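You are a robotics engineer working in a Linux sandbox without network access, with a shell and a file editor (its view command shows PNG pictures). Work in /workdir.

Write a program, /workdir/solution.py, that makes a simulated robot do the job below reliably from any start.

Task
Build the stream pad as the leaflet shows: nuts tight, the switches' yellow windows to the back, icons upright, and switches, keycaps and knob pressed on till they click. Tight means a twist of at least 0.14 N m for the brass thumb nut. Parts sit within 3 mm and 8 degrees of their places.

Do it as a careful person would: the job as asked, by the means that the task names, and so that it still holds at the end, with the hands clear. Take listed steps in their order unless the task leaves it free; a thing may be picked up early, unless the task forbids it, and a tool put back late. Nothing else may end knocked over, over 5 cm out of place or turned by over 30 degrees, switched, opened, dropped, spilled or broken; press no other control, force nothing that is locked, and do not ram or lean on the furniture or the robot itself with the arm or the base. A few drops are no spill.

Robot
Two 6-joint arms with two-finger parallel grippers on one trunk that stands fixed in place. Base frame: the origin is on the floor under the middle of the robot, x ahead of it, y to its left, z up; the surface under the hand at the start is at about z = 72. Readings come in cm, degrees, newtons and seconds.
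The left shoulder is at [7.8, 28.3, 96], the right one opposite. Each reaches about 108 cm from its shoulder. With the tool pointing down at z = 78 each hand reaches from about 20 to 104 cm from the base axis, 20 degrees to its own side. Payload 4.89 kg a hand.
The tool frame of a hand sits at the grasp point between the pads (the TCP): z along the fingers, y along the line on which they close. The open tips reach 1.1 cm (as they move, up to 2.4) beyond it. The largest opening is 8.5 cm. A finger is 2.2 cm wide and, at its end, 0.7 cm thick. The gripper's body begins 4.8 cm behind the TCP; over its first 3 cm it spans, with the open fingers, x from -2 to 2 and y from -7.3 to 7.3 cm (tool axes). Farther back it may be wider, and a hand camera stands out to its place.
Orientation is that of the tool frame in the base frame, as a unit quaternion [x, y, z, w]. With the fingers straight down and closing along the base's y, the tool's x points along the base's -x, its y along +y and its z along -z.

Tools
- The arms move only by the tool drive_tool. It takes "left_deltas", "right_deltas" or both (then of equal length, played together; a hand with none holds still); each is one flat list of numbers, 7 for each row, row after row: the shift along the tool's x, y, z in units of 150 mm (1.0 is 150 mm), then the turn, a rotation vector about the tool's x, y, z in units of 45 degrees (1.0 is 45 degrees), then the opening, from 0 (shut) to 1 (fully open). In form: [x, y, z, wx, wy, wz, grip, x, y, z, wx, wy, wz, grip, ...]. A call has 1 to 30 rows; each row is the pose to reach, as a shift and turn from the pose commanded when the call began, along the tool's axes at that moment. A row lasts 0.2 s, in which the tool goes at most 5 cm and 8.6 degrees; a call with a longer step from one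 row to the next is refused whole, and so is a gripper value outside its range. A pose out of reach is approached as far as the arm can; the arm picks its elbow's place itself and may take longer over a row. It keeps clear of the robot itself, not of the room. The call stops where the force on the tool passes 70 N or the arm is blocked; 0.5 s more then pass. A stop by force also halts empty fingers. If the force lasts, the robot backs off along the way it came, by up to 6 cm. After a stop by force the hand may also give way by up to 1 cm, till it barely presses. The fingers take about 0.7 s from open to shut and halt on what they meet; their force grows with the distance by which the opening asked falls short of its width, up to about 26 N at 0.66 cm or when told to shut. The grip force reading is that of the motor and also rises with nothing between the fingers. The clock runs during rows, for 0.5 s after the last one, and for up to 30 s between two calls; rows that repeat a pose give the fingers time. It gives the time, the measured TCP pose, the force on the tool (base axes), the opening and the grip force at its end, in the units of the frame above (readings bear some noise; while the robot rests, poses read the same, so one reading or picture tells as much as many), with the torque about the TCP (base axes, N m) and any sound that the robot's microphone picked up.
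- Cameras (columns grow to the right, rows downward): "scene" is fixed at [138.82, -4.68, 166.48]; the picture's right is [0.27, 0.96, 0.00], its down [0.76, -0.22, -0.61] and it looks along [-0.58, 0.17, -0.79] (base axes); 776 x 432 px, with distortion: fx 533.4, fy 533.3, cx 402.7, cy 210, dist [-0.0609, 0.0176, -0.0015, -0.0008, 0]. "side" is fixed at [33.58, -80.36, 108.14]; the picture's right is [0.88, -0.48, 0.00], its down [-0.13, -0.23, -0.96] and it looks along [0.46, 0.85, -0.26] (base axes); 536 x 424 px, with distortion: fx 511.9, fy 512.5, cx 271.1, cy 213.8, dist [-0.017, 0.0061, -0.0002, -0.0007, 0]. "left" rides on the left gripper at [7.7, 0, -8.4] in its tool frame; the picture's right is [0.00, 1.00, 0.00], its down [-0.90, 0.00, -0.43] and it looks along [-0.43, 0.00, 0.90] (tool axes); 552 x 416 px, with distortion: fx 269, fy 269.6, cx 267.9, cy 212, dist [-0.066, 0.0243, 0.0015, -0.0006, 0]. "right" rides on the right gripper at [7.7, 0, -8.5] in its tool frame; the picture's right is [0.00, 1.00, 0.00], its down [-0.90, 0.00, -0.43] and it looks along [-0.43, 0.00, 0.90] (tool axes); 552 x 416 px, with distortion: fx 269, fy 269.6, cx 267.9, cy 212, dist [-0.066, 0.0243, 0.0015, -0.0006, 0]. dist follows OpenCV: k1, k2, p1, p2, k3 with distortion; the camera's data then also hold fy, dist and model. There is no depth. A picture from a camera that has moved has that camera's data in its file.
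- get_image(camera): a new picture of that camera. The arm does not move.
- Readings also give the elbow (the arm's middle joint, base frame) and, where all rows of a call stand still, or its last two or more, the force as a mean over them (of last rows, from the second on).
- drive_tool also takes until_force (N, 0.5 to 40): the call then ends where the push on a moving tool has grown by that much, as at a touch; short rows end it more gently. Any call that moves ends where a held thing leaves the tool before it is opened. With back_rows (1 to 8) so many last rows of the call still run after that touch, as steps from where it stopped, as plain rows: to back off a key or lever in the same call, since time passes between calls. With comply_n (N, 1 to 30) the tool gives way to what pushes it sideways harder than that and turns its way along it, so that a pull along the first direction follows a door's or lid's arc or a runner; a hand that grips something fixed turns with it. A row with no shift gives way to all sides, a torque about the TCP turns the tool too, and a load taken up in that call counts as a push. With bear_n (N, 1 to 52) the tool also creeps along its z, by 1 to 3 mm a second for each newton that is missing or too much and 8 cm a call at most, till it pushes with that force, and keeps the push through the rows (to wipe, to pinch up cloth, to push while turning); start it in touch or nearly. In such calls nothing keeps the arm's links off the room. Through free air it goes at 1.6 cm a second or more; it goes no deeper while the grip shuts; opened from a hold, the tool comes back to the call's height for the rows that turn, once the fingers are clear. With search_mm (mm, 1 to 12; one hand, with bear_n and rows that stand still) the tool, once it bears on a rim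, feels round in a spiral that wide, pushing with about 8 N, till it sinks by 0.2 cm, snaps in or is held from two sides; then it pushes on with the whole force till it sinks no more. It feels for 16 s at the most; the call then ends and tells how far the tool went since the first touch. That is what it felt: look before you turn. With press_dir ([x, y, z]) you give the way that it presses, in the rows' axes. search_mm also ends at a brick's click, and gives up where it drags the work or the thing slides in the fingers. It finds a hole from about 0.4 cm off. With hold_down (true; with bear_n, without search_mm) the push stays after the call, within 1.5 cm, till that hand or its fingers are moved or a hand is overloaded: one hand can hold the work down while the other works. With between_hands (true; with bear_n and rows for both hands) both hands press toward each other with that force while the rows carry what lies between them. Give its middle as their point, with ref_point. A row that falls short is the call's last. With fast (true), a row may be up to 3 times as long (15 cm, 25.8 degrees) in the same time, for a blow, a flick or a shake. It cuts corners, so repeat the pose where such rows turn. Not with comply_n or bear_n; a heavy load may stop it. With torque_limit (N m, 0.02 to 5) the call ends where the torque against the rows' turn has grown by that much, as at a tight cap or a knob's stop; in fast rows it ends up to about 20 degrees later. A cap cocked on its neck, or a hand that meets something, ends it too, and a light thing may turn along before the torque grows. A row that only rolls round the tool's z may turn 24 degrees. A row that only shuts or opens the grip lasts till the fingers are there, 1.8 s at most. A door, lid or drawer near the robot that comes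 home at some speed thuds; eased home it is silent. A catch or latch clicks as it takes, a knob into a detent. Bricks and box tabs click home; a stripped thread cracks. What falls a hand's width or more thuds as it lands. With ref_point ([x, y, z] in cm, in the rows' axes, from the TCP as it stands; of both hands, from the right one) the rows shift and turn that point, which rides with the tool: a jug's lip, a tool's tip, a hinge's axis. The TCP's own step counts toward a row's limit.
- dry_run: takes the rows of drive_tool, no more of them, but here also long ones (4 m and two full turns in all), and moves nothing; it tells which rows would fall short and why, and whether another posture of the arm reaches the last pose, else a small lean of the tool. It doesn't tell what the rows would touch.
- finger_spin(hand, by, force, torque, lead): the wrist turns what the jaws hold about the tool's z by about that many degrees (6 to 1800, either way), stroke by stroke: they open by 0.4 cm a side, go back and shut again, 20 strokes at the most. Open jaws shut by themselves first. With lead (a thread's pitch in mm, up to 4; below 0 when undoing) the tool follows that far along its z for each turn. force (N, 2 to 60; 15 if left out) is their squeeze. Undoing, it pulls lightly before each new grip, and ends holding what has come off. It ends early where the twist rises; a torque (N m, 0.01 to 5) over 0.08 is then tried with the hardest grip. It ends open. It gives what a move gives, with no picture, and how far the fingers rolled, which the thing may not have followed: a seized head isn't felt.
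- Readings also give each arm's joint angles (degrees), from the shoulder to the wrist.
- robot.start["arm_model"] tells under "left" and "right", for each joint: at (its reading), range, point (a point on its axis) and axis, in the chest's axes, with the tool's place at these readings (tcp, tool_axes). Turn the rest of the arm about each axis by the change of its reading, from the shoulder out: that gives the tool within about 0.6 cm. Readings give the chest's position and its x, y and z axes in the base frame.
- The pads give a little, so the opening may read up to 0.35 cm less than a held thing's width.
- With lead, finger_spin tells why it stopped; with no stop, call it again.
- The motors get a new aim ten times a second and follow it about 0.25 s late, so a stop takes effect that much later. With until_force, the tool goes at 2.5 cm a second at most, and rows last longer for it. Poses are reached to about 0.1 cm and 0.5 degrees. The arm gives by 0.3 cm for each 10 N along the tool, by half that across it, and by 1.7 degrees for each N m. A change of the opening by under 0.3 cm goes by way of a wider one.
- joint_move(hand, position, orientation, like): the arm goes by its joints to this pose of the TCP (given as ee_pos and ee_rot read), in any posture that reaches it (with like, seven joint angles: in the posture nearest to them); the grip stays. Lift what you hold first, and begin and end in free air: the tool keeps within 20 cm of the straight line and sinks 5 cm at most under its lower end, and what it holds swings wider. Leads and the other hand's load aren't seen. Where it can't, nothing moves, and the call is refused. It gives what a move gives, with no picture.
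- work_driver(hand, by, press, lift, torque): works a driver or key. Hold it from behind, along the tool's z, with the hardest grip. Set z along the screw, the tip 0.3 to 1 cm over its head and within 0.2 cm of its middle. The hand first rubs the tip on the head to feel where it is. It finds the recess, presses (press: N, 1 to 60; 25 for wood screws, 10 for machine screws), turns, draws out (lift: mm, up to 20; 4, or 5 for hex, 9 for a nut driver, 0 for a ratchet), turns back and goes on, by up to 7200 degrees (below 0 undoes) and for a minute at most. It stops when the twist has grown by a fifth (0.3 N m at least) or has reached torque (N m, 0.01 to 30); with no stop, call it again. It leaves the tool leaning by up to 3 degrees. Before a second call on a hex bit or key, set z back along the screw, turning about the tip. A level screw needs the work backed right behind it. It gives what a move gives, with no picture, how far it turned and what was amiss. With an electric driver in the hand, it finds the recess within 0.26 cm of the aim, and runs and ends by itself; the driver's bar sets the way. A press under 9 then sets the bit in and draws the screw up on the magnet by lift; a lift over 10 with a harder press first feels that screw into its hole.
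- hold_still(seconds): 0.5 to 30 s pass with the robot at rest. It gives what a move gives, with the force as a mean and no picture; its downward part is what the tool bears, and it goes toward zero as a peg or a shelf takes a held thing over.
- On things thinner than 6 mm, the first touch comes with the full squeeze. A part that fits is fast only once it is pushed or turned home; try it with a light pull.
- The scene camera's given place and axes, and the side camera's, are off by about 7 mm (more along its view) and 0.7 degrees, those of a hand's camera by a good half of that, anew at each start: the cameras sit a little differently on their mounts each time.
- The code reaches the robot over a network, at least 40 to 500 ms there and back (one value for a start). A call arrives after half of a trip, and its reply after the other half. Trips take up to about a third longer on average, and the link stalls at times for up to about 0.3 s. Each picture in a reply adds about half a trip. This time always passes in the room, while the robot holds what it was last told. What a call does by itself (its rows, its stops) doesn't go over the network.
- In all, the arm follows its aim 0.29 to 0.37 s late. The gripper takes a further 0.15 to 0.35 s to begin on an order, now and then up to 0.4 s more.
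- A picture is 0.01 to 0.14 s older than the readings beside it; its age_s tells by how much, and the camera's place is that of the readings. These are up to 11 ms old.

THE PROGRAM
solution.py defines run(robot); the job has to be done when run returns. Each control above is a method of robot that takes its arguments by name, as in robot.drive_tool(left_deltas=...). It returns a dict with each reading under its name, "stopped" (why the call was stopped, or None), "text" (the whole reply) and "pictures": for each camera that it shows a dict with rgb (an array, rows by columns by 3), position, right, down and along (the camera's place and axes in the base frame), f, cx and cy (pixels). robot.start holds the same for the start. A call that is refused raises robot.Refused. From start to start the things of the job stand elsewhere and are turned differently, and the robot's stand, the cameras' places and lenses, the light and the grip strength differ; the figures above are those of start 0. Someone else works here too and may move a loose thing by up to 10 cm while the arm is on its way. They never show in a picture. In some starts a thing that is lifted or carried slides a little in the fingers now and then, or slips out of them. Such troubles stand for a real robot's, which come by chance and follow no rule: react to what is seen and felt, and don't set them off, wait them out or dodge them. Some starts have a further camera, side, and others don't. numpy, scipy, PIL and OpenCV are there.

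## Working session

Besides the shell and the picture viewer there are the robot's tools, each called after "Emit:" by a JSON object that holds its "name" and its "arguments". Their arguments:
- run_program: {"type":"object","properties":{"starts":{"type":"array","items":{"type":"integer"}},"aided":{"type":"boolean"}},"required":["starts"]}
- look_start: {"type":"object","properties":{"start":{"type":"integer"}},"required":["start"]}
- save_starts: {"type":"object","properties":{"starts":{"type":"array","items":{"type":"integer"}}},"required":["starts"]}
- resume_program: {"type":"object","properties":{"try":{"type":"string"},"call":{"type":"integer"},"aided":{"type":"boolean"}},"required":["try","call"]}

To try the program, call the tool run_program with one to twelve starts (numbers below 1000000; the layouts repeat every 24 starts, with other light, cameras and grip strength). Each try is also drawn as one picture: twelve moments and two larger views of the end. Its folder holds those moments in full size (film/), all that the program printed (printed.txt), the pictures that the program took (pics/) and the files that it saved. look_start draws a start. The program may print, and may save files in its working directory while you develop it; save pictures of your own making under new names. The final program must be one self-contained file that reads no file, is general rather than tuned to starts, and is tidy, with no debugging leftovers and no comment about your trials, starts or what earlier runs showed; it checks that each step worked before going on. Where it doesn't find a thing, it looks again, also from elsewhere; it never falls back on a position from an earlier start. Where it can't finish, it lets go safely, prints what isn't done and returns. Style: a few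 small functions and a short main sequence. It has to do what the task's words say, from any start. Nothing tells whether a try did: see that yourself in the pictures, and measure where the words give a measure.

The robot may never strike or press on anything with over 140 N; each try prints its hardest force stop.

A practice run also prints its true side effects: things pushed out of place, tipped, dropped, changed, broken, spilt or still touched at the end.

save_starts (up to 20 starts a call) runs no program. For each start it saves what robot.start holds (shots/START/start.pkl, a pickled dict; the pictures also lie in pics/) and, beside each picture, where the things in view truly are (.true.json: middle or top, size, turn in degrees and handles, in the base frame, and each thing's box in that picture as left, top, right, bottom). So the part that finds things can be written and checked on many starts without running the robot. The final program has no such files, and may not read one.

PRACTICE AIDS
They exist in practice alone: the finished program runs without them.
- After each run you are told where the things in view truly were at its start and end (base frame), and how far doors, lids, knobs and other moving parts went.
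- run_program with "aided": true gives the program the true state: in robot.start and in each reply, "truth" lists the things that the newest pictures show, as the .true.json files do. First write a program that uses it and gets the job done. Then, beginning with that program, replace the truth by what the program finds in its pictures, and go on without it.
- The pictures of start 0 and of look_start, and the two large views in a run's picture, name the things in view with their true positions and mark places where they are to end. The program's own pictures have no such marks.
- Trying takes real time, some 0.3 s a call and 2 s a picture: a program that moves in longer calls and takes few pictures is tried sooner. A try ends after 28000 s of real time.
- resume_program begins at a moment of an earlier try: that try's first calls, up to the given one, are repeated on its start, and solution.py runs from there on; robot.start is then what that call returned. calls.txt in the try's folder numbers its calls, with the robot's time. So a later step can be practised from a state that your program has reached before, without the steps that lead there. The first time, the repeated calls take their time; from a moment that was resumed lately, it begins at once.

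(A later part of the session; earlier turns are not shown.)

```bash
cd /workdir && wc -l src/*.py && cat src/a_base.py src/b_view.py src/c_hand.py
```

```text
   63 src/a_base.py
   67 src/b_view.py
  140 src/c_hand.py
  107 src/d_shapes.py
  133 src/e_fit.py
  159 src/f_slabs.py
   92 src/g_detect.py
  299 src/h_bench.py
  174 src/i_grasp.py
  205 src/j_steps.py
   73 src/k_main.py
 1512 total
"""Builds the stream pad: three layers, two nuts, seven switches, seven keycaps and the knob.

Lengths are in cm and angles in degrees, in the robot's base frame. A pose is a pair (place, axes).
"""
import copy
import itertools
import re

import cv2
import numpy as np
from scipy.optimize import least_squares
from scipy.spatial.transform import Rotation

X, Y, Z = np.eye(3)
DOWN = np.diag([-1.0, 1.0, -1.0])


class Trouble(Exception):
    """A step went wrong in a way that another attempt may mend."""


class Failure(Exception):
    """The job can't go on."""


def turn(vector):
    """The rotation matrix of a rotation vector in degrees."""
    return Rotation.from_rotvec(vector, degrees=True).as_matrix()


def turn_vector(matrix):
    return Rotation.from_matrix(matrix).as_rotvec(degrees=True)


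def unit(v):
    return v / np.maximum(np.linalg.norm(v, axis=-1, keepdims=True), 1e-9)


def wrap(angle):
    return (angle + 180) % 360 - 180


def angle_between(a, b):
    return np.degrees(np.arccos(np.clip(np.sum(unit(a) * unit(b), axis=-1), -1, 1)))


def swing(a, b):
    """The rotation vector of the shortest turn from direction a to direction b."""
    return unit(np.cross(a, b)) * angle_between(a, b)[..., None]


def heading(axes):
    return np.degrees(np.arctan2(axes[1, 0], axes[0, 0]))


def tool_axes(yaw, pitch=0.0):
    """Fingers down and turned by yaw; a positive pitch points them away from the hand's camera."""
    return turn(yaw * Z) @ turn(-pitch * Y) @ DOWN


def lean_and_yaw(axes):
    lean = swing(-Z, axes[:, 2])
    return lean, heading(turn(-lean) @ axes @ DOWN)


# ---------------------------------------------------------------- the cameras

LENS_PLACE = np.array([7.69, 0, -8.46])
LENS_TILT = 25.5
LENS_AXES = turn(-LENS_TILT * Y) @ turn(90 * Z)


def board_colour(rgb):
    """The colour of the grey work board in a picture; all other colours are told relative to it."""
    pixels = rgb[::3, ::3].reshape(-1, 3) + 1.0
    red, green, blue = pixels.T
    grey = (abs(red / green - 1) < 0.12) & (abs(blue / green - 1.07) < 0.2) & (abs(green - 135) < 62)
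    return np.float32(np.median(pixels[grey], axis=0) if grey.sum() > 300 else (125, 127, 135))


class View:
    """A picture from a hand's camera, perhaps paired with one taken before from the same place.

    All views of a hand share its correction of the camera's mount.
    """

    def __init__(self, picture, mount):
        self.rgb, self.mount, self.before = picture["rgb"], mount, None
        axes = np.c_[picture["right"], picture["down"], picture["along"]]
        self.given = np.array(picture["position"], float), Rotation.from_matrix(axes).as_matrix()
        self.focal = np.array([picture["f"], picture.get("fy", picture["f"])])
        self.centre = np.array([picture["cx"], picture["cy"]])
        self.distortion = np.array(picture.get("dist", np.zeros(5)), float)
        self.grey = board_colour(self.rgb)

    @property
    def pose(self):
        place, axes = self.given
        return place + axes @ self.mount[:3], axes @ turn(self.mount[3:])

    @property
    def tool(self):
        axes = self.given[1] @ LENS_AXES.T
        return self.given[0] - axes @ LENS_PLACE, axes

    def carried(self, was, now):
        """The view as if its camera had gone along with a thing from one pose to another."""
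        view, motion = copy.copy(self), now[1] @ was[1].T
        view.given, view.before = (now[0] + motion @ (self.given[0] - was[0]), motion @ self.given[1]), None
        return view

    def project(self, points):
        place, axes = self.pose
        local = (points - place) @ axes
        x, y = np.moveaxis(local[..., :2] / np.maximum(local[..., 2:], 0.1), -1, 0)
        k1, k2, p1, p2, k3 = self.distortion
        r = np.minimum(x * x + y * y, 3)
        gain = 1 + r * (k1 + r * (k2 + r * k3))
        bent = [x * gain + 2 * p1 * x * y + p2 * (r + 2 * x * x), y * gain + p1 * (r + 2 * y * y) + 2 * p2 * x * y]
        return np.stack(bent, -1) * self.focal + self.centre

    def colours(self, pixels):
        """The colours at a grid of pixel positions."""
        u, v = np.moveaxis(np.float32(pixels), -1, 0)
        return cv2.remap(self.rgb, u.copy(), v.copy(), cv2.INTER_CUBIC, borderMode=cv2.BORDER_REPLICATE) / self.grey


def aim_camera(target, axes, distance):
    """The tool's pose with these axes at which its camera faces the target from that far."""
    return target - axes @ (LENS_PLACE + distance * LENS_AXES[:, 2]), axes


# ---------------------------------------------------------------- the arms

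FULL_OPENING = 8.5


def tip_reach(opening):
    """How far the fingertips stand beyond the TCP at this opening."""
    return np.interp(opening, [0, 1.7, 3.0, 4.2, 5.5, 7.0, 8.5], [2.41, 2.44, 2.35, 2.2, 1.97, 1.6, 1.08])


class Hand:
    """One arm: its kinematics, its moves and its camera."""

    def __init__(self, robot, name):
        self.robot, self.name, self.reply = robot, name, robot.start
        model = robot.start["arm_model"][name]
        point, axis = np.array(model["point"]), np.array(model["axis"])
        self.base = point[0] + robot.start["chest position"]
        self.span = sum(np.linalg.norm(np.cross(point[b] - point[a], axis[1])) for a, b in ((1, 3), (3, 4)))
        self.offset = (point[5] - point[0]) @ axis[1]
        self.wrist = abs((point[6] - point[5]) @ axis[5])
        self.length = abs((model["tcp"] - point[5]) @ axis[6])
        self.mount, self.bias, self.biases = np.zeros(6), np.zeros(3), []
        self.opening, self.load, self.clicks = FULL_OPENING, [], 0

    def look(self):
        """Take a picture. The camera's place also shows by how much the tool's reading is off."""
        view = View(self.robot.get_image(camera=self.name)["pictures"][self.name], self.mount)
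        self.biases.append(view.tool[0] - self.read("ee_pos"))
        self.bias = np.median(self.biases[-9:], axis=0)
        return view

    def read(self, key):
        return np.array(self.reply[f"{self.name}_{key}"])

    @property
    def place(self):
        return self.read("ee_pos") + self.bias

    @property
    def axes(self):
        return Rotation.from_quat(self.read("ee_rot")).as_matrix()

    @property
    def width(self):
        return float(self.read("grip_width"))

    def posture(self, place, axes):
        """The stretch that the arm has left at a pose, its heading and the wrist's roll."""
        wrist = place - self.length * axes[:, 2] - self.base
        pan = np.arctan2(wrist[1], wrist[0]) - np.arcsin(np.clip(self.offset / np.hypot(*wrist[:2]), -1, 1))
        side = np.array([-np.sin(pan), np.cos(pan), 0])
        link = unit(np.cross(axes[:, 2], side))
        slack = self.span - np.linalg.norm(wrist - self.wrist * link - self.offset * side)
        return slack, np.degrees(pan), np.degrees(np.arctan2(-link @ axes[:, 1], -link @ axes[:, 0]))

    def reaches(self, place, axes, margin=0.6):
        slack, pan, roll = self.posture(place, axes)
        sideways = abs(axes[:, 2] @ turn(pan * Z)[:, 1])
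        return slack > margin and abs(roll) < 170 and sideways < 0.88

    def call(self, control, **arguments):
        """Use one of the robot's controls and count the parts heard to snap in or pop out. Returns the reply's text."""
        try:
            self.reply = getattr(self.robot, control)(**arguments)
        except self.robot.Refused as refusal:
            raise Trouble(f"the {self.name} hand refused a move: {refusal}") from None
        text = self.reply["text"]
        heard = " ".join(re.findall(r"heard:.*", text))
        self.clicks += heard.count("snap") - heard.count("pop")
        if self.load and ("left the tool" in text or self.width < 0.5):
            self.load = []
            raise Trouble("it slipped out of the fingers")
        return text

    def drive(self, poses, **options):
        """Play poses as rows. Returns why the call ended early, if it did."""
        place, axes = self.place, self.axes
        rows = [np.r_[axes.T @ (p - place) / 15, turn_vector(axes.T @ a) / 45, self.opening / FULL_OPENING]
                for p, a in poses]
        text = self.call("drive_tool", **{self.name + "_deltas": np.ravel(rows).tolist()}, **options)
        fell_short = "out of reach" in text and np.linalg.norm(self.place - poses[-1][0]) > 1
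        return self.reply["stopped"] or ("out of reach" if fell_short else None)

    def line(self, first, last, step=4.2, sweep=7.8):
        """Poses along a straight line; the wrist rolls the way round that its joint allows."""
        (start, start_axes), (place, axes) = first, last
        (lean0, yaw0), (lean1, yaw1) = lean_and_yaw(start_axes), lean_and_yaw(axes)
        (_, pan0, roll0), (_, pan1, roll1) = self.posture(*first), self.posture(*last)
        expected = roll1 - roll0 + pan1 - pan0
        spin = expected + wrap(yaw1 - yaw0 - expected)
        lean = np.linalg.norm(lean1 - lean0)
        count = int(max(np.linalg.norm(place - start) / step, (abs(spin) + lean) / sweep)) + 1
        return [(start + (place - start) * u, turn(lean0 + (lean1 - lean0) * u) @ tool_axes(yaw0 + spin * u))
                for u in np.arange(1, count + 1) / count]

    def move(self, place, axes=None, brisk=False):
        goal = place, self.axes if axes is None else axes
        poses = self.line((self.place, self.axes), goal, *((7, 18) if brisk else ()))
        for first in range(0, len(poses), 30):
            short = self.drive(poses[first:first + 30], **({"fast": True} if brisk else {}))
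            if short:
                raise Trouble(f"{self.name} hand: {short}")

    def rise(self, height):
        self.move(self.place + height * Z)

    def grip(self, opening):
        self.opening = float(np.clip(opening, 0, FULL_OPENING))
        self.drive([(self.place, self.axes)])

    def settle(self, place, axes, within=0.05):
        """Move to a pose and take out what the arm misses it by, unless something is in the way."""
        for _ in range(4):
            self.move(place, axes)
            if np.abs(place - self.place).max() < within or np.linalg.norm(self.read("contact_force")) > 3:
                break

    def feel(self, shift, force, step=0.2):
        """Move until something pushes back. Returns whether it did."""
        poses = self.line((self.place, self.axes), (self.place + shift, self.axes), step)
        return bool(self.drive(poses, until_force=force))

    def sink(self, place, force):
        """Go down to a place, unless something pushes back first."""
        for _ in range(3):
            if self.place[2] < place[2] + 0.05 or self.feel(place - self.place, force, 0.1):
                break

    def search(self, force=10):
        """Feel round for the hole under what the hand holds, and push it in."""
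        self.drive([(self.place, self.axes)] * 3, bear_n=force, search_mm=3)

    def let_go(self, gap, height=3):
        self.load = []
        self.grip(self.width + gap)
        if height:
            self.rise(height)
```

```bash
cd /workdir && cat src/d_shapes.py src/e_fit.py
```

```text
# ---------------------------------------------------------------- what the small parts look like

# Each material runs from its colour in shade to its colour in full light, relative to the board's.
MATERIALS = {
    "black": [(0.08, 0.08, 0.08), (0.5, 0.5, 0.47)],
    "ink": [(0.1, 0.1, 0.1), (0.5, 0.47, 0.42), (0.8, 0.65, 0.62)],
    "white": [(1.4, 1.33, 1.27), (2.35, 2.28, 2.15)],
    "housing": [(0.75, 0.74, 0.7), (1.9, 1.87, 1.75)],
    "steel": [(0.55, 0.55, 0.47), (1.0, 0.95, 0.9), (2.3, 2.25, 2.1)],
    "window": [(1.45, 1.05, 0.3), (2.0, 1.55, 0.55), (2.1, 1.75, 1.1), (1.5, 1.2, 0.65)],
    "stem": [(0.8, 0.22, 0.19), (1.2, 0.42, 0.37), (1.35, 0.68, 0.62), (1.6, 0.95, 0.88)],
    "brass": [(0.35, 0.32, 0.08), (0.6, 0.48, 0.22), (0.7, 0.48, 0.13), (1.1, 0.78, 0.27), (1.9, 1.45, 0.55), (2.2, 2.1, 1.8)],
    "red": [(0.7, 0.2, 0.19), (1.07, 0.32, 0.28), (1.55, 0.55, 0.49), (1.75, 0.75, 0.67)],
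    "orange": [(0.9, 0.44, 0.16), (1.25, 0.63, 0.23), (2.1, 1.15, 0.55)],
    "yellow": [(0.9, 0.71, 0.2), (2.15, 1.77, 0.65)],
    "green": [(0.22, 0.5, 0.28), (0.85, 1.65, 0.97)],
    "blue": [(0.23, 0.4, 0.65), (0.38, 0.64, 1.03), (0.72, 1.08, 1.68)],
    "purple": [(0.46, 0.32, 0.6), (1.33, 0.97, 1.66)],
    "pink": [(0.9, 0.51, 0.55), (2.1, 1.33, 1.38)],
}

# The icons' outlines in mm, to the right and upward on an upright keycap.
ICONS = {
    "yellow": [(-4.7, 1), (-3.4, 3.4), (0, 4.3), (3.4, 3.4), (4.7, 1), (3.4, -1.4), (-0.8, -2.4), (-3.8, -4.6), (-3.2, -1.5)],
    "orange": [(0, 5), (4.4, -0.2), (1.7, -0.2), (1.7, -4.7), (-1.7, -4.7), (-1.7, -0.2), (-4.4, -0.2)],
    "red": [(-4.9, 2.8), (1.6, 2.8), (1.8, 0.4), (5, 2.9), (5, -2.9), (1.8, -0.4), (1.6, -2.8), (-4.9, -2.8)],
    "pink": [(0, 3), (2.2, 4.3), (4.4, 3), (4.6, 0.8), (0, -4.7), (-4.6, 0.8), (-4.4, 3), (-2.2, 4.3)],
    "purple": [(-0.4, 5), (4, 2.6), (4, 1.4), (1.1, 1.6), (1.1, -3.4), (-1.3, -5), (-3.7, -3.4), (-3, -1), (-0.4, -0.5)],
    "blue": [(-4.8, 1.7), (-2, 1.7), (1.7, 4.6), (1.7, 1), (4.3, 2), (4.3, -2), (1.7, -1), (1.7, -4.6), (-2, -1.7), (-4.8, -1.7)],
    "green": [(-3, 4.4), (4.6, 0), (-3, -4.4)],
}


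def sphere_points(count):
    k = np.arange(count) + 0.5
    z, angle = 1 - 2 * k / count, k * np.pi * (3 - 5 ** 0.5)
    return np.c_[np.sqrt(1 - z * z) * np.cos(angle), np.sqrt(1 - z * z) * np.sin(angle), z]


DIRECTIONS = np.float32(sphere_points(160))


class Shape:
    """A square or round part as a cloud of surface points about its middle; x is its back and z its top.

    The profile lists (half width, height, material up to here) from the middle of the foot to that of the top.
    A mark is (material, height, outline); a rim is (half width, height, facing up or down) and shows as an edge.
    """

    def __init__(self, square, profile, rims, marks=(), spacing=0.09):
        self.square, self.height, self.rims = square, profile[-1][1], rims
        self.radii, self.levels = np.array([row[:2] for row in profile]).T - [[0], [self.height / 2]]
        steps = list(zip(profile, profile[1:])) + [((r + up * 0.04, z), (r - up * 0.04, z, "edge")) for r, z, up in rims]
        rings = [ring for step in steps for ring in self.rings(*step, spacing)]
        points, normals, names = (np.concatenate(column) for column in zip(*rings))
        for name, level, outline in marks:
            inside = [cv2.pointPolygonTest(np.float32(outline) / 10, (-y, x), False) > 0 for x, y, _ in points]
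            names[inside & (abs(points[:, 2] + self.height / 2 - level) < 0.01) & (names != "edge")] = name
        order = np.random.default_rng(0).permutation(len(points))
        self.points, self.normals = np.float32(points[order]), np.float32(normals[order])
        self.materials, self.material = np.unique(names[order], return_inverse=True)
        ahead = self.points + 0.3 * spacing * unit(self.normals)
        self.seen = ~np.any([self.contains(ahead + d * DIRECTIONS[:, None]) for d in (0.1, 0.25, 0.45, 0.7)], axis=0)

    def rings(self, start, end, spacing):
        """Rings of points on one step of the profile, with normals as long as the area they stand for."""
        (r0, z0, *_), (r1, z1, material) = start, end
        rows = max(round(np.hypot(r1 - r0, z1 - z0) / spacing), 1)
        for share in (np.arange(rows) + 0.5) / rows:
            r, z = r0 + (r1 - r0) * share, z0 + (z1 - z0) * share - self.height / 2
            count = 4 * max(round(2 * r / spacing), 1)
            angle = (np.arange(count) + 0.5) / count * 2 * np.pi
            facing = np.pi / 2 * (angle // (np.pi / 2) + 1) if self.square else angle
            across = r * (angle % (np.pi / 2) / (np.pi / 4) - 1) * self.square
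            out, along = np.c_[np.cos(facing), np.sin(facing)], np.c_[-np.sin(facing), np.cos(facing)]
            share_of_ring = r * (8 if self.square else 2 * np.pi) / count / rows
            yield (np.c_[r * out + across[:, None] * along, np.full(count, z)],
                   np.c_[(z1 - z0) * out, np.full(count, r0 - r1)] * share_of_ring, np.full(count, material, "U8"))

    def half_width(self, level):
        return np.interp(level, self.levels + 1e-6 * np.arange(len(self.levels)), self.radii, left=0, right=0)

    def contains(self, points):
        return np.linalg.norm(points[..., :2], np.inf if self.square else 2, -1) < self.half_width(points[..., 2])


def keycap(colour):
    ink = "ink" if colour in ("yellow", "pink") else "white"
    return Shape(True, [(0, 0, ""), (0.9, 0, colour), (0.76, 0.95, colour), (0, 0.95, colour)],
                 [(0.76, 0.95, 1), (0.9, 0, -1)], [(ink, 0.95, ICONS[colour])])


SHAPES = {
    "switch": Shape(True, [(0, 0, ""), (0.58, 0, "black"), (0.69, 0.2, "black"), (0.69, 0.5, "black"),
                           (0.78, 0.5, "black"), (0.78, 0.6, "black"), (0.74, 0.6, "black"), (0.68, 1.17, "housing"),
                           (0.17, 1.17, "white"), (0.17, 1.6, "stem"), (0, 1.6, "stem")], [(0.68, 1.17, 1)],
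                    [("stem", 1.17, [(-3.6, -2.8), (3.6, -2.8), (3.6, 2.8), (-3.6, 2.8)]),
                     ("window", 1.17, [(-4.8, 3.8), (4.8, 3.8), (4.8, 6.8), (-4.8, 6.8)])]),
    "nut": Shape(False, [(0, 0, ""), (0.65, 0, "brass"), (0.65, 0.5, "brass"), (1.1, 0.5, "brass"),
                         (1.1, 1.4, "brass"), (0, 1.4, "brass")],
                 [(1.07, 1.4, 1), (0.27, 1.4, 1), (0.65, 0, -1), (1.07, 0.5, -1)]),
    "knob": Shape(False, [(0, 0, ""), (0.95, 0, "black"), (0.92, 1.6, "black"), (0.75, 1.7, "black"),
                          (0, 1.7, "steel")], [(0.75, 1.7, 1)]),
    **{colour: keycap(colour) for colour in ICONS},
}


# ---------------------------------------------------------------- measuring a part's pose

def tones(colours):
    """Colours as brightness and two tints, scaled so that a distance of one is a visible difference."""
    red, green, blue = np.moveaxis(colours, -1, 0)
    light = (red + green + blue) / 3 + 0.35
    return np.float32(np.stack([np.log(light) / 0.11, (red - green) / light / 0.085, (blue - green) / light / 0.085], -1))


def likeness(picture, samples):
    """For each pixel, how like the nearest of the sample colours it is, from 0 to 1."""
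    picture, samples = tones(picture), tones(np.array(samples))
    squares = (picture ** 2).sum(-1) + np.min((samples ** 2).sum(-1) - 2 * picture @ samples.T, axis=-1)
    return 1 / (1 + squares / 3) ** 3


def shades(material, view, lights=(1,)):
    stops = np.array(MATERIALS[material])
    ramps = [np.linspace(a, b, 7) * light for a, b in zip(stops, stops[1:]) for light in lights]
    return np.minimum(np.concatenate(ramps), 255 / view.grey)


def like_common(picture, samples):
    """For each pixel, how like one of the commonest colours among the samples it is, in light or shade."""
    cv2.setRNGSeed(0)
    _, labels, palette = cv2.kmeans(samples, 8, None, (cv2.TERM_CRITERIA_MAX_ITER, 8, 0), 1, cv2.KMEANS_PP_CENTERS)
    shares = np.minimum(np.bincount(labels.ravel(), minlength=8) / len(samples) * 10, 1)
    return np.max([share * likeness(picture, np.outer((0.7, 0.85, 1), colour))
                   for share, colour in zip(shares, palette)], axis=0)


def like_before(picture, before, slack):
    """For each pixel, how like the bare board it is, or like what was within so many pixels of it before."""
    now, then, window = tones(picture), tones(before), np.ones((2 * slack + 1,) * 2)
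    squares = ((now - np.clip(now, cv2.erode(then, window) - (2, 0, 0), cv2.dilate(then, window))) ** 2).sum(-1)
    return np.maximum(1 / (1 + squares / 3) ** 3, likeness(picture, np.outer(np.arange(0.7, 1.2, 0.1), (1, 1, 1))))


class Sight:
    """The patch of a view round a point, and how much each of its pixels speaks for each material."""
    HALF, PIXEL = 2.9, 0.04

    def __init__(self, view, middle, shaded=False):
        self.view, self.eye, self.lights = view, view.pose[0], (1, 0.7, 0.45) if shaded or view.before else (1,)
        self.range, ahead = np.linalg.norm(middle - self.eye), unit(middle - self.eye)
        down = unit(np.cross(ahead, view.pose[1][:, 0]))
        self.axes = np.c_[np.cross(down, ahead), down, ahead]
        ticks = np.arange(-self.HALF, self.HALF + 0.01, self.PIXEL)
        grid = np.stack(np.meshgrid(ticks, ticks), -1)
        points, self.radius = middle + grid @ self.axes.T[:2], np.linalg.norm(grid, axis=-1)
        self.colours = view.colours(view.project(points))
        if view.before:
            self.ground = like_before(self.colours, view.before.colours(view.before.project(points)), 1)
        else:
            self.ground = like_common(self.colours, self.colours[::3, ::3][abs(self.radius[::3, ::3] - 2.35) < 0.55])
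        slope = np.linalg.norm(np.gradient(cv2.GaussianBlur(tones(self.colours), (0, 0), 1), axis=(0, 1)), axis=(0, 3))
        usual = cv2.GaussianBlur(slope, (0, 0), 4)
        self.edges = 4 * (slope - usual) / (usual + 0.3)
        self.maps = {}

    def evidence(self, shape):
        if shape not in self.maps:
            likes = {name: likeness(self.colours, shades(name, self.view, self.lights))
                     for name in shape.materials if name != "edge"}
            likeliest = np.max([self.ground, *likes.values()], axis=0) + 0.03
            votes = [(likes[name] - self.ground) / likeliest if name in likes else self.edges for name in shape.materials]
            self.maps[shape] = np.float32([cv2.GaussianBlur(vote, (0, 0), 0.9) for vote in votes])
        return self.maps[shape]

    def score(self, shape, places, turns, count=None):
        """The area in square cm over which the picture agrees with each pose, less that where it doesn't."""
        points, normals, maps = shape.points[:count], shape.normals[:count], self.evidence(shape)
        toward = np.float32(unit(((self.eye - places)[:, None] @ turns)[:, 0]))
        areas = np.maximum(toward @ normals.T, 0) * shape.seen[np.argmax(toward @ DIRECTIONS.T, 1), :count]
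        local = np.float32(self.axes.T @ turns) @ points.T + np.float32((places - self.eye) @ self.axes)[..., None]
        scale = np.float32(self.range) / local[:, 2]
        u, v = (np.clip((local[:, k] * scale + self.HALF) / self.PIXEL + 0.5, 0, len(maps[0]) - 1).astype(np.int32)
                for k in (0, 1))
        votes = maps[shape.material[:count], v, u]
        return (votes * areas * scale ** 2).sum(1) * len(shape.points) / len(points)


def total_score(sights, shape, places, turns, count=None):
    return np.mean([sight.score(shape, places, turns, count) for sight in sights], axis=0)


def climb(sights, shape, places, turns, steps, shifts=(X, Y, Z), spins=(X, Y, Z), count=None, brood=24):
    """Improve each pose by ever smaller random steps along the given shifts and about the given axes."""
    rng = np.random.default_rng(0)
    for step in steps:
        shift = rng.normal(size=(len(places), brood, len(shifts))) @ shifts * step
        spin = rng.normal(size=(len(places), brood, len(spins))) @ spins * step * 70
        shift[:, 0] = spin[:, 0] = 0
        tried = (places[:, None] + shift).reshape(-1, 3), turn(spin.reshape(-1, 3)) @ turns.repeat(brood, 0)
        scores = total_score(sights, shape, *tried, count).reshape(-1, brood)
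        weights = np.exp(-np.argsort(np.argsort(-scores), 1) / (0.12 * brood))[..., None]
        weights /= weights.sum(1, keepdims=True)
        places, turns = places + (weights * shift).sum(1), turn((weights * spin).sum(1)) @ turns
    scores = total_score(sights, shape, places, turns, count)
    order = np.argsort(-scores)
    return scores[order], places[order], turns[order]


def best_quarter(sights, shape, places, turns):
    """The poses, each turned about its own z by the number of right angles that fits best."""
    turns = turns[:, None] @ turn(np.outer((0, 90, 180, 270), Z))
    scores = total_score(sights, shape, places.repeat(4, 0), turns.reshape(-1, 3, 3)).reshape(-1, 4)
    return places, turns[np.arange(len(places)), scores.argmax(1)]


def fit_upright(sights, shape, middle):
    """The score and the pose that best explain the sights if the part stands upright at that height."""
    turns = turn(np.outer(np.arange(0, 90, 15), Z))
    places = np.tile(middle, (len(turns), 1))
    _, places, turns = climb(sights, shape, places, turns, np.geomspace(0.3, 0.08, 6), (X, Y), (Z,), 400)
    poses = best_quarter(sights, shape, places[:3], turns[:3])
    return [column[0] for column in climb(sights, shape, *poses, np.geomspace(0.08, 0.015, 8), (X, Y), (Z,))]


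def fit_pose(sights, shape, middle, shifts=(X, Y, Z)):
    """The score and the pose that best explain the sights, however the part lies."""
    tops = turn(swing(Z, np.r_[[Z], sphere_points(60)]))
    turns = tops[:, None] @ turn(np.outer(np.arange(0, 360, 22.5) if shape.square else [0], Z))
    places = np.tile(middle, (len(tops), 1))
    scores = total_score(sights, shape, places.repeat(turns.shape[1], 0), turns.reshape(-1, 3, 3), 300)
    turns = turns[np.arange(len(tops)), scores.reshape(len(tops), -1).argmax(1)]
    _, places, turns = climb(sights, shape, places, turns, np.geomspace(0.25, 0.1, 6), shifts, count=300)
    poses = best_quarter(sights, shape, places[:16], turns[:16])
    _, places, turns = climb(sights, shape, *poses, np.geomspace(0.1, 0.05, 5), shifts)
    poses = best_quarter(sights, shape, places[:3], turns[:3])
    return [column[0] for column in climb(sights, shape, *poses, np.geomspace(0.05, 0.015, 8), shifts)]
```

```bash
cd /workdir && cat src/f_slabs.py src/g_detect.py
```

```text
# ---------------------------------------------------------------- measuring the flat things

class Slab:
    """A flat, oblong thing, posed by the middle of its top. A hole or rim is (x, y, height, half width, is round)."""

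    def __init__(self, size, rise, colour, holes=(), ground=(1, 1, 1)):
        self.half, self.thickness, self.rise = np.array(size[:2]) / 2, size[2], rise
        self.colour, self.ground, self.holes = colour, ground, list(holes)
        self.points, self.directions = self.edges()

    def template(self, step):
        x, y = np.meshgrid(*(ticks(half + 1, step) for half in self.half), indexing="ij")
        image = np.where(((abs(x) < self.half[0]) & (abs(y) < self.half[1]))[..., None], self.colour, self.ground)
        for hx, hy, _, half, _ in self.holes:
            image[np.maximum(abs(x - hx), abs(y - hy)) < half] = 0.3
        for slab, (bx, by) in BERTHS.items() if self is BOARD else ():
            image[(abs(x - bx) < slab.half[0]) & (abs(y - by) < slab.half[1])] = slab.colour
        return cv2.GaussianBlur(np.float32(image), (0, 0), 0.7)

    def edges(self):
        """Points on the outline and on the rims, and the edge's direction at each."""
        rows = []
        for *middle, half, is_round in [(0, 0, 0, self.half, False)] + self.holes:
            half = np.r_[half * np.ones(2), 0]
            for out, along in turn(np.outer(np.arange(0, 360, 30 if is_round else 90), Z)).transpose(0, 2, 1)[:, :2]:
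                spots = [0] if is_round else ticks(abs(along) @ half - 0.25, 0.25)
                rows += [np.r_[middle + out * half + along * spot, along] for spot in spots]
        return np.hsplit(np.array(rows), 2)


def ticks(half, step):
    return np.arange(-(half // step), half // step + 1) * step


KEYS = [(x, y) for x in (1.2, -1.2) for y in (-3.6, -1.2, 1.2, 3.6)]
STUDS = [(0, 7), (0, -7)]
STUD_HOLES = [(*stud, 0, 0.29, True) for stud in STUDS]
KEY_HOLES = [(*key, 0, 0.71, False) for key in KEYS]
TABLE_COLOUR = (0.62, 0.78, 0.6)
BOARD = Slab((32, 76, 0.9), 0, (1, 1, 1), ground=TABLE_COLOUR)
CASE = Slab((6.95, 17.3, 1.6), 1.6, (0.35, 0.65, 1.2))
HOLDER = Slab((7.2, 14.4, 1.18), 1.18, (1.7, 1.65, 1.5), [(1.5 * x, 1.5 * y, 0, 0.72, False) for x, y in KEYS])
TRAY = Slab((18, 15, 3.5), 2.6, (1.7, 1.4, 0.4), ground=TABLE_COLOUR)
CIRCUIT = Slab((5.4, 16, 0.16), 1.14, (0.65, 1.05, 0.72), STUD_HOLES)
FOAM = Slab((5.4, 16, 0.33), 1.33, (0.48, 0.48, 0.46), STUD_HOLES + [(*key, 0, 0.88, False) for key in KEYS])
PLATE = Slab((5.4, 16, 0.15), 1.15, (1.4, 1.38, 1.3), STUD_HOLES + [(*KEYS[0], 0, 0.4, True)] + KEY_HOLES[1:])
LAYERS = (CIRCUIT, FOAM, PLATE)
# Where things belong on the work board.
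BERTHS = {CASE: (-4.5, 0), HOLDER: (5.5, -30), TRAY: (-4, -52), CIRCUIT: (-9, 28), FOAM: (0, 28), PLATE: (9, 28)}
CLEAR_ROWS = 245


def plan_view(views, middle, half, step):
    """The level plane round a point, pieced together from the views; rows run along x and columns along y."""
    x, y = np.meshgrid(ticks(half[0], step), ticks(half[1], step), indexing="ij")
    points = middle + np.stack([x, y, 0 * x], -1)
    pixels = [view.project(points) for view in views]
    nearest = np.argmin([abs(p[..., 1] - CLEAR_ROWS / 2 - 10) for p in pixels], axis=0)
    return sum(view.colours(p) * (nearest == k)[..., None] for k, (view, p) in enumerate(zip(views, pixels)))


def spot(views, slab, middle, half, step=0.2, yaws=range(-24, 25, 3)):
    """Search round a point for a slab. Returns how well its picture matches, and its pose."""
    image, template = tones(plan_view(views, middle, half, step)), tones(slab.template(step))
    centre, best = (np.array(image.shape[:2]) - 1) / 2, (-1, None)
    for yaw in yaws:
        spin = cv2.getRotationMatrix2D(centre[::-1], -yaw, 1)
        turned = cv2.warpAffine(image, spin, image.shape[1::-1], borderMode=cv2.BORDER_REPLICATE)
        _, match, _, corner = cv2.minMaxLoc(cv2.matchTemplate(turned, template, cv2.TM_CCOEFF_NORMED))
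        if match > best[0]:
            offset = (corner[::-1] + (np.array(template.shape[:2]) - 1) / 2 - centre) * step
            best = match, (middle + turn(yaw * Z) @ np.r_[offset, 0], turn(yaw * Z))
    return best


def find_edges(view, slab, pose, reach):
    """Which of the slab's edge points show near where the pose puts them, their pixels and the edges' normals."""
    points, directions = slab.points, slab.directions
    pixels = view.project(pose[0] + points @ pose[1].T)
    along = unit(view.project(pose[0] + (points + 0.01 * directions) @ pose[1].T) - pixels)
    across, offsets = along[:, ::-1] * (1, -1), ticks(reach + 1, 0.25)
    strips = sum(view.colours((pixels + k * along)[:, None] + offsets[:, None] * across[:, None]) for k in (-1, 0, 1))
    if slab is CASE:
        strips = 3 * strips / (strips.mean(2, keepdims=True) + 0.01)
    change = np.linalg.norm(strips[:, 6:] - strips[:, :-6], axis=2) / 3
    peak = np.clip(change.argmax(1), 1, change.shape[1] - 2)
    before, top, after = (change[np.arange(len(peak)), peak + k] for k in (-1, 0, 1))
    found = pixels + across * (offsets[peak + 3] + (before - after) / (before - 2 * top + after - 1e-6) / 8)[:, None]
    good = (top > 0.13) & (top >= before) & (top >= after) & (abs(pixels - view.centre) < view.centre - 12).all(1)
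    return view, points[good], directions[good], found[good], across[good]


def edge_misses(edges, pose):
    return np.concatenate([np.sum((view.project(pose[0] + points @ pose[1].T) - found) * across, 1)
                           for view, points, _, found, across in edges])


def moved(pose, values, shifts, spins):
    return pose[0] + values[:len(shifts)] @ shifts, turn(values[len(shifts):] @ spins) @ pose[1]


def refine(views, slab, pose, shifts=(X, Y), spins=(Z,), reaches=(5, 3, 1.5)):
    """Fit a slab's pose to its edges. Returns the share of those along and across found in place, and the pose."""
    for reach in reaches:
        edges = [find_edges(view, slab, pose, reach) for view in views]
        fit = least_squares(lambda v: np.r_[edge_misses(edges, moved(pose, v, shifts, spins)), 0.1 * v],
                            np.zeros(len(shifts) + len(spins)), loss="cauchy", f_scale=reach / 4)
        pose = moved(pose, fit.x, shifts, spins)
    in_place = np.concatenate([edge[2] for edge in edges])[abs(edge_misses(edges, pose)) < 0.7]
    shares = (in_place ** 2).sum(0)[:2] / (slab.directions ** 2).sum(0)[:2] / len(views)
    return np.sqrt(shares.prod()), pose


def has_colour(views, slab, pose):
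    """Whether much of the slab's border at that pose looks more like it than like any other piece of the pad."""
    border = np.array([(side * (slab.half[0] - 0.35), y, 0) for side in (-1, 1) for y in range(-7, 8)])
    seen = tones(np.concatenate([view.colours(view.project(pose[0] + border @ pose[1].T)[None]) for view in views]))
    pieces = (CASE, *LAYERS)
    nearest = np.argmin([np.linalg.norm(seen - tones(np.array(piece.colour)), axis=-1) for piece in pieces], axis=0)
    return np.mean(nearest == pieces.index(slab)) > 0.3


def fit_slab(views, slab, pose, reaches=(5, 3, 1.5)):
    """Like refine. A layer may also turn out to lie higher or aslant; a slab of the wrong colour counts for nothing."""
    share, pose = refine(views, slab, pose, reaches=reaches)
    if slab is not CASE:
        free = refine(views, slab, pose, (X, Y, Z), (X, Y, Z), reaches)
        log("!   level %.2f free %.2f" % (share, free[0]), free[1][0] - pose[0], turn_vector(free[1][1]))
        share, pose = free if free[0] > 1.1 * share + 0.08 else (share, pose)
    return share * has_colour(views, slab, pose), pose


def search_slab(views, slab, topmost, middle, level):
    """The best fit of a slab, known by what lies topmost on it, that has been moved or dropped round a point."""
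    fits = []
    for height in [middle[2]] if slab is CASE else level + np.array([0.2, 1.3, 2.5, 3.6]):
        _, (place, axes) = spot(views, topmost, np.r_[middle[:2], height], (22, 22), 0.25, range(-60, 61, 5))
        for slope in [0] if slab is CASE else (0, -12, 12):
            fits.append(fit_slab(views, slab, (place, axes @ turn(slope * X)), (10, 6, 3, 1.5)))
    return max(fits, key=lambda fit: fit[0])


def fit_mount(views, slab, pose):
    """Correct the camera's mount so that all views agree on the slab. Returns the median miss and the slab's pose."""
    mount = views[0].mount
    poses = [refine([view], slab, spot([view], slab, pose[0], slab.half + 3.5, 0.12)[1])[1] for view in views]
    for _ in range(3):
        edges = [find_edges(view, slab, seen, 1.5) for view, seen in zip(views, poses)]

        def all_misses(values):
            mount[:] = values[:6]
            return np.r_[edge_misses(edges, moved(pose, values[6:], np.eye(3), [Z])), 2 * mount]

        fit = least_squares(all_misses, np.r_[mount, np.zeros(4)], loss="soft_l1", f_scale=0.3)
        mount[:], pose = fit.x[:6], moved(pose, fit.x[6:], np.eye(3), [Z])
        poses = [pose] * len(views)
    return np.median(abs(fit.fun)), pose


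# ---------------------------------------------------------------- finding the loose parts

def disc(image, radius):
    """The image's mean over a disc of so many pixels round each pixel."""
    kernel = np.float32(np.hypot(*np.meshgrid(ticks(radius, 1), ticks(radius, 1))) <= radius)
    return cv2.filter2D(np.float32(image), -1, kernel / kernel.sum())


def peaks(strength, least, window, step):
    """Yields the pixels that are the strongest of their window on a plan, and how far each is from its middle."""
    for pixel in np.argwhere((strength == cv2.dilate(strength, np.ones((window, window)))) & (strength > least)):
        yield tuple(pixel), np.r_[(pixel - (np.array(strength.shape) - 1) / 2) * step, 0]


def newcomers(views, middle, step=0.12):
    """Yields the places round a point at which the paired views show a part-sized thing that wasn't there before."""
    middles = middle + np.outer((-0.9, 0.2, 1.3, 2.4), Z)
    changes = [np.mean([1 - like_before(*(plan_view([v], point, (11, 17), step) for v in (view, view.before)), 1)
                        for view in views], axis=0) for point in middles]
    strengths = np.array([cv2.GaussianBlur(disc(change ** 2, 0.8 / step), (0, 0), 2) for change in changes])
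    for pixel, offset in peaks(strengths.max(0), 0.15, 31, step):
        log("! change", middles[strengths.argmax(0)[pixel]] + offset, round(strengths.max(0)[pixel], 2))
        yield middles[strengths.argmax(0)[pixel]] + offset


def blobs(view, level, step=0.16):
    """Yields the places of the part-sized spots that stand out in a view from above."""
    middle = np.r_[view.pose[0][:2], level]
    image = np.float32(plan_view([view], middle, (view.pose[0][2] - level) * np.array([1.0, 0.8]), step))
    ground = cv2.medianBlur(np.uint8(np.clip(image * 100, 0, 255)), 37) / np.float32(100)
    apart = np.min([np.linalg.norm(tones(image) - tones(ground * shade), axis=-1) for shade in (0.72, 0.86, 1.0)], 0)
    apart = np.clip(apart - 1.2, 0, 1)
    strength = cv2.GaussianBlur(1.25 * disc(apart, 1.0 / step) - disc(apart, 2.0 / step), (0, 0), 2)
    for _, offset in peaks(strength, 0.2, 13, step):
        if (abs(view.project(middle + offset) - (view.centre[0], CLEAR_ROWS / 2 + 8)) < (250, CLEAR_ROWS / 2 - 8)).all():
            yield middle + offset


def likely_kinds(sight):
    """The kinds of part whose main colours fill the middle of a sight."""
    middle = sight.radius[::3, ::3] < 1.1
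    colours, ground = sight.colours[::3, ::3][middle], sight.ground[::3, ::3][middle]
    share = {name: np.mean(likeness(colours, shades(name, sight.view)) > np.maximum(ground, 0.3)) for name in MATERIALS}
    share.update(nut=share["brass"], knob=share["black"], switch=share["black"] + share["white"] + 3 * share["stem"])
    return [kind for kind in SHAPES if share[kind] > 0.17]


def stands_out(views, ground):
    """Whether there is more than flat print at a point of the ground: a thing looks different from another side."""
    plans = [cv2.GaussianBlur(tones(plan_view([view], ground, (1.3, 1.3), 0.07)), (0, 0), 2) for view in views]
    change = plans[0] - plans[-1]
    return len(views) < 2 or np.linalg.norm(change - np.median(change, axis=(0, 1)), axis=-1).mean() > 0.9


LEAST_SCORE = {"switch": 0.6, "knob": 1.2, "nut": 2.0, **dict.fromkeys(ICONS, 1.6)}


class Part:
    """A small part at the pose that was measured or is wanted for it."""

    def __init__(self, kind, place, axes, score=0.0):
        self.kind, self.shape, self.place, self.axes, self.score = kind, SHAPES[kind], place, axes, score

    @property
    def tilt(self):
        return angle_between(self.axes[:, 2], Z)

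    @property
    def box(self):
        yaw = heading(self.axes)
        points = self.shape.points @ self.axes.T @ turn(yaw * Z)
        half_x, half_y, top = points.max(0)
        sizes = (half_x, half_y, 0) if self.shape.square else (0, 0, np.hypot(*points.T[:2]).max())
        return (*self.place[:2], yaw, *sizes, self.place[2] + top)

    def distance(self, place):
        return np.linalg.norm((self.place - place)[:2])

    def shows_in(self, view):
        score = Sight(view, self.place, shaded=True).score(self.shape, self.place[None], self.axes[None])[0]
        return score > LEAST_SCORE[self.kind] / 2 - 0.55


def recognise(views, middle, shifts=(X, Y, Z), strictness=1):
    """The part that the views show near a point, if there is one."""
    sights = [Sight(view, middle) for view in views]
    kinds = sorted({kind for sight in sights for kind in likely_kinds(sight)})
    fits = [(kind, *fit_pose(sights, SHAPES[kind], middle, shifts)) for kind in kinds]
    parts = [Part(kind, place, axes, score) for kind, score, place, axes in fits if score > strictness * LEAST_SCORE[kind]]
    return max(parts, key=lambda part: part.score, default=None)
```

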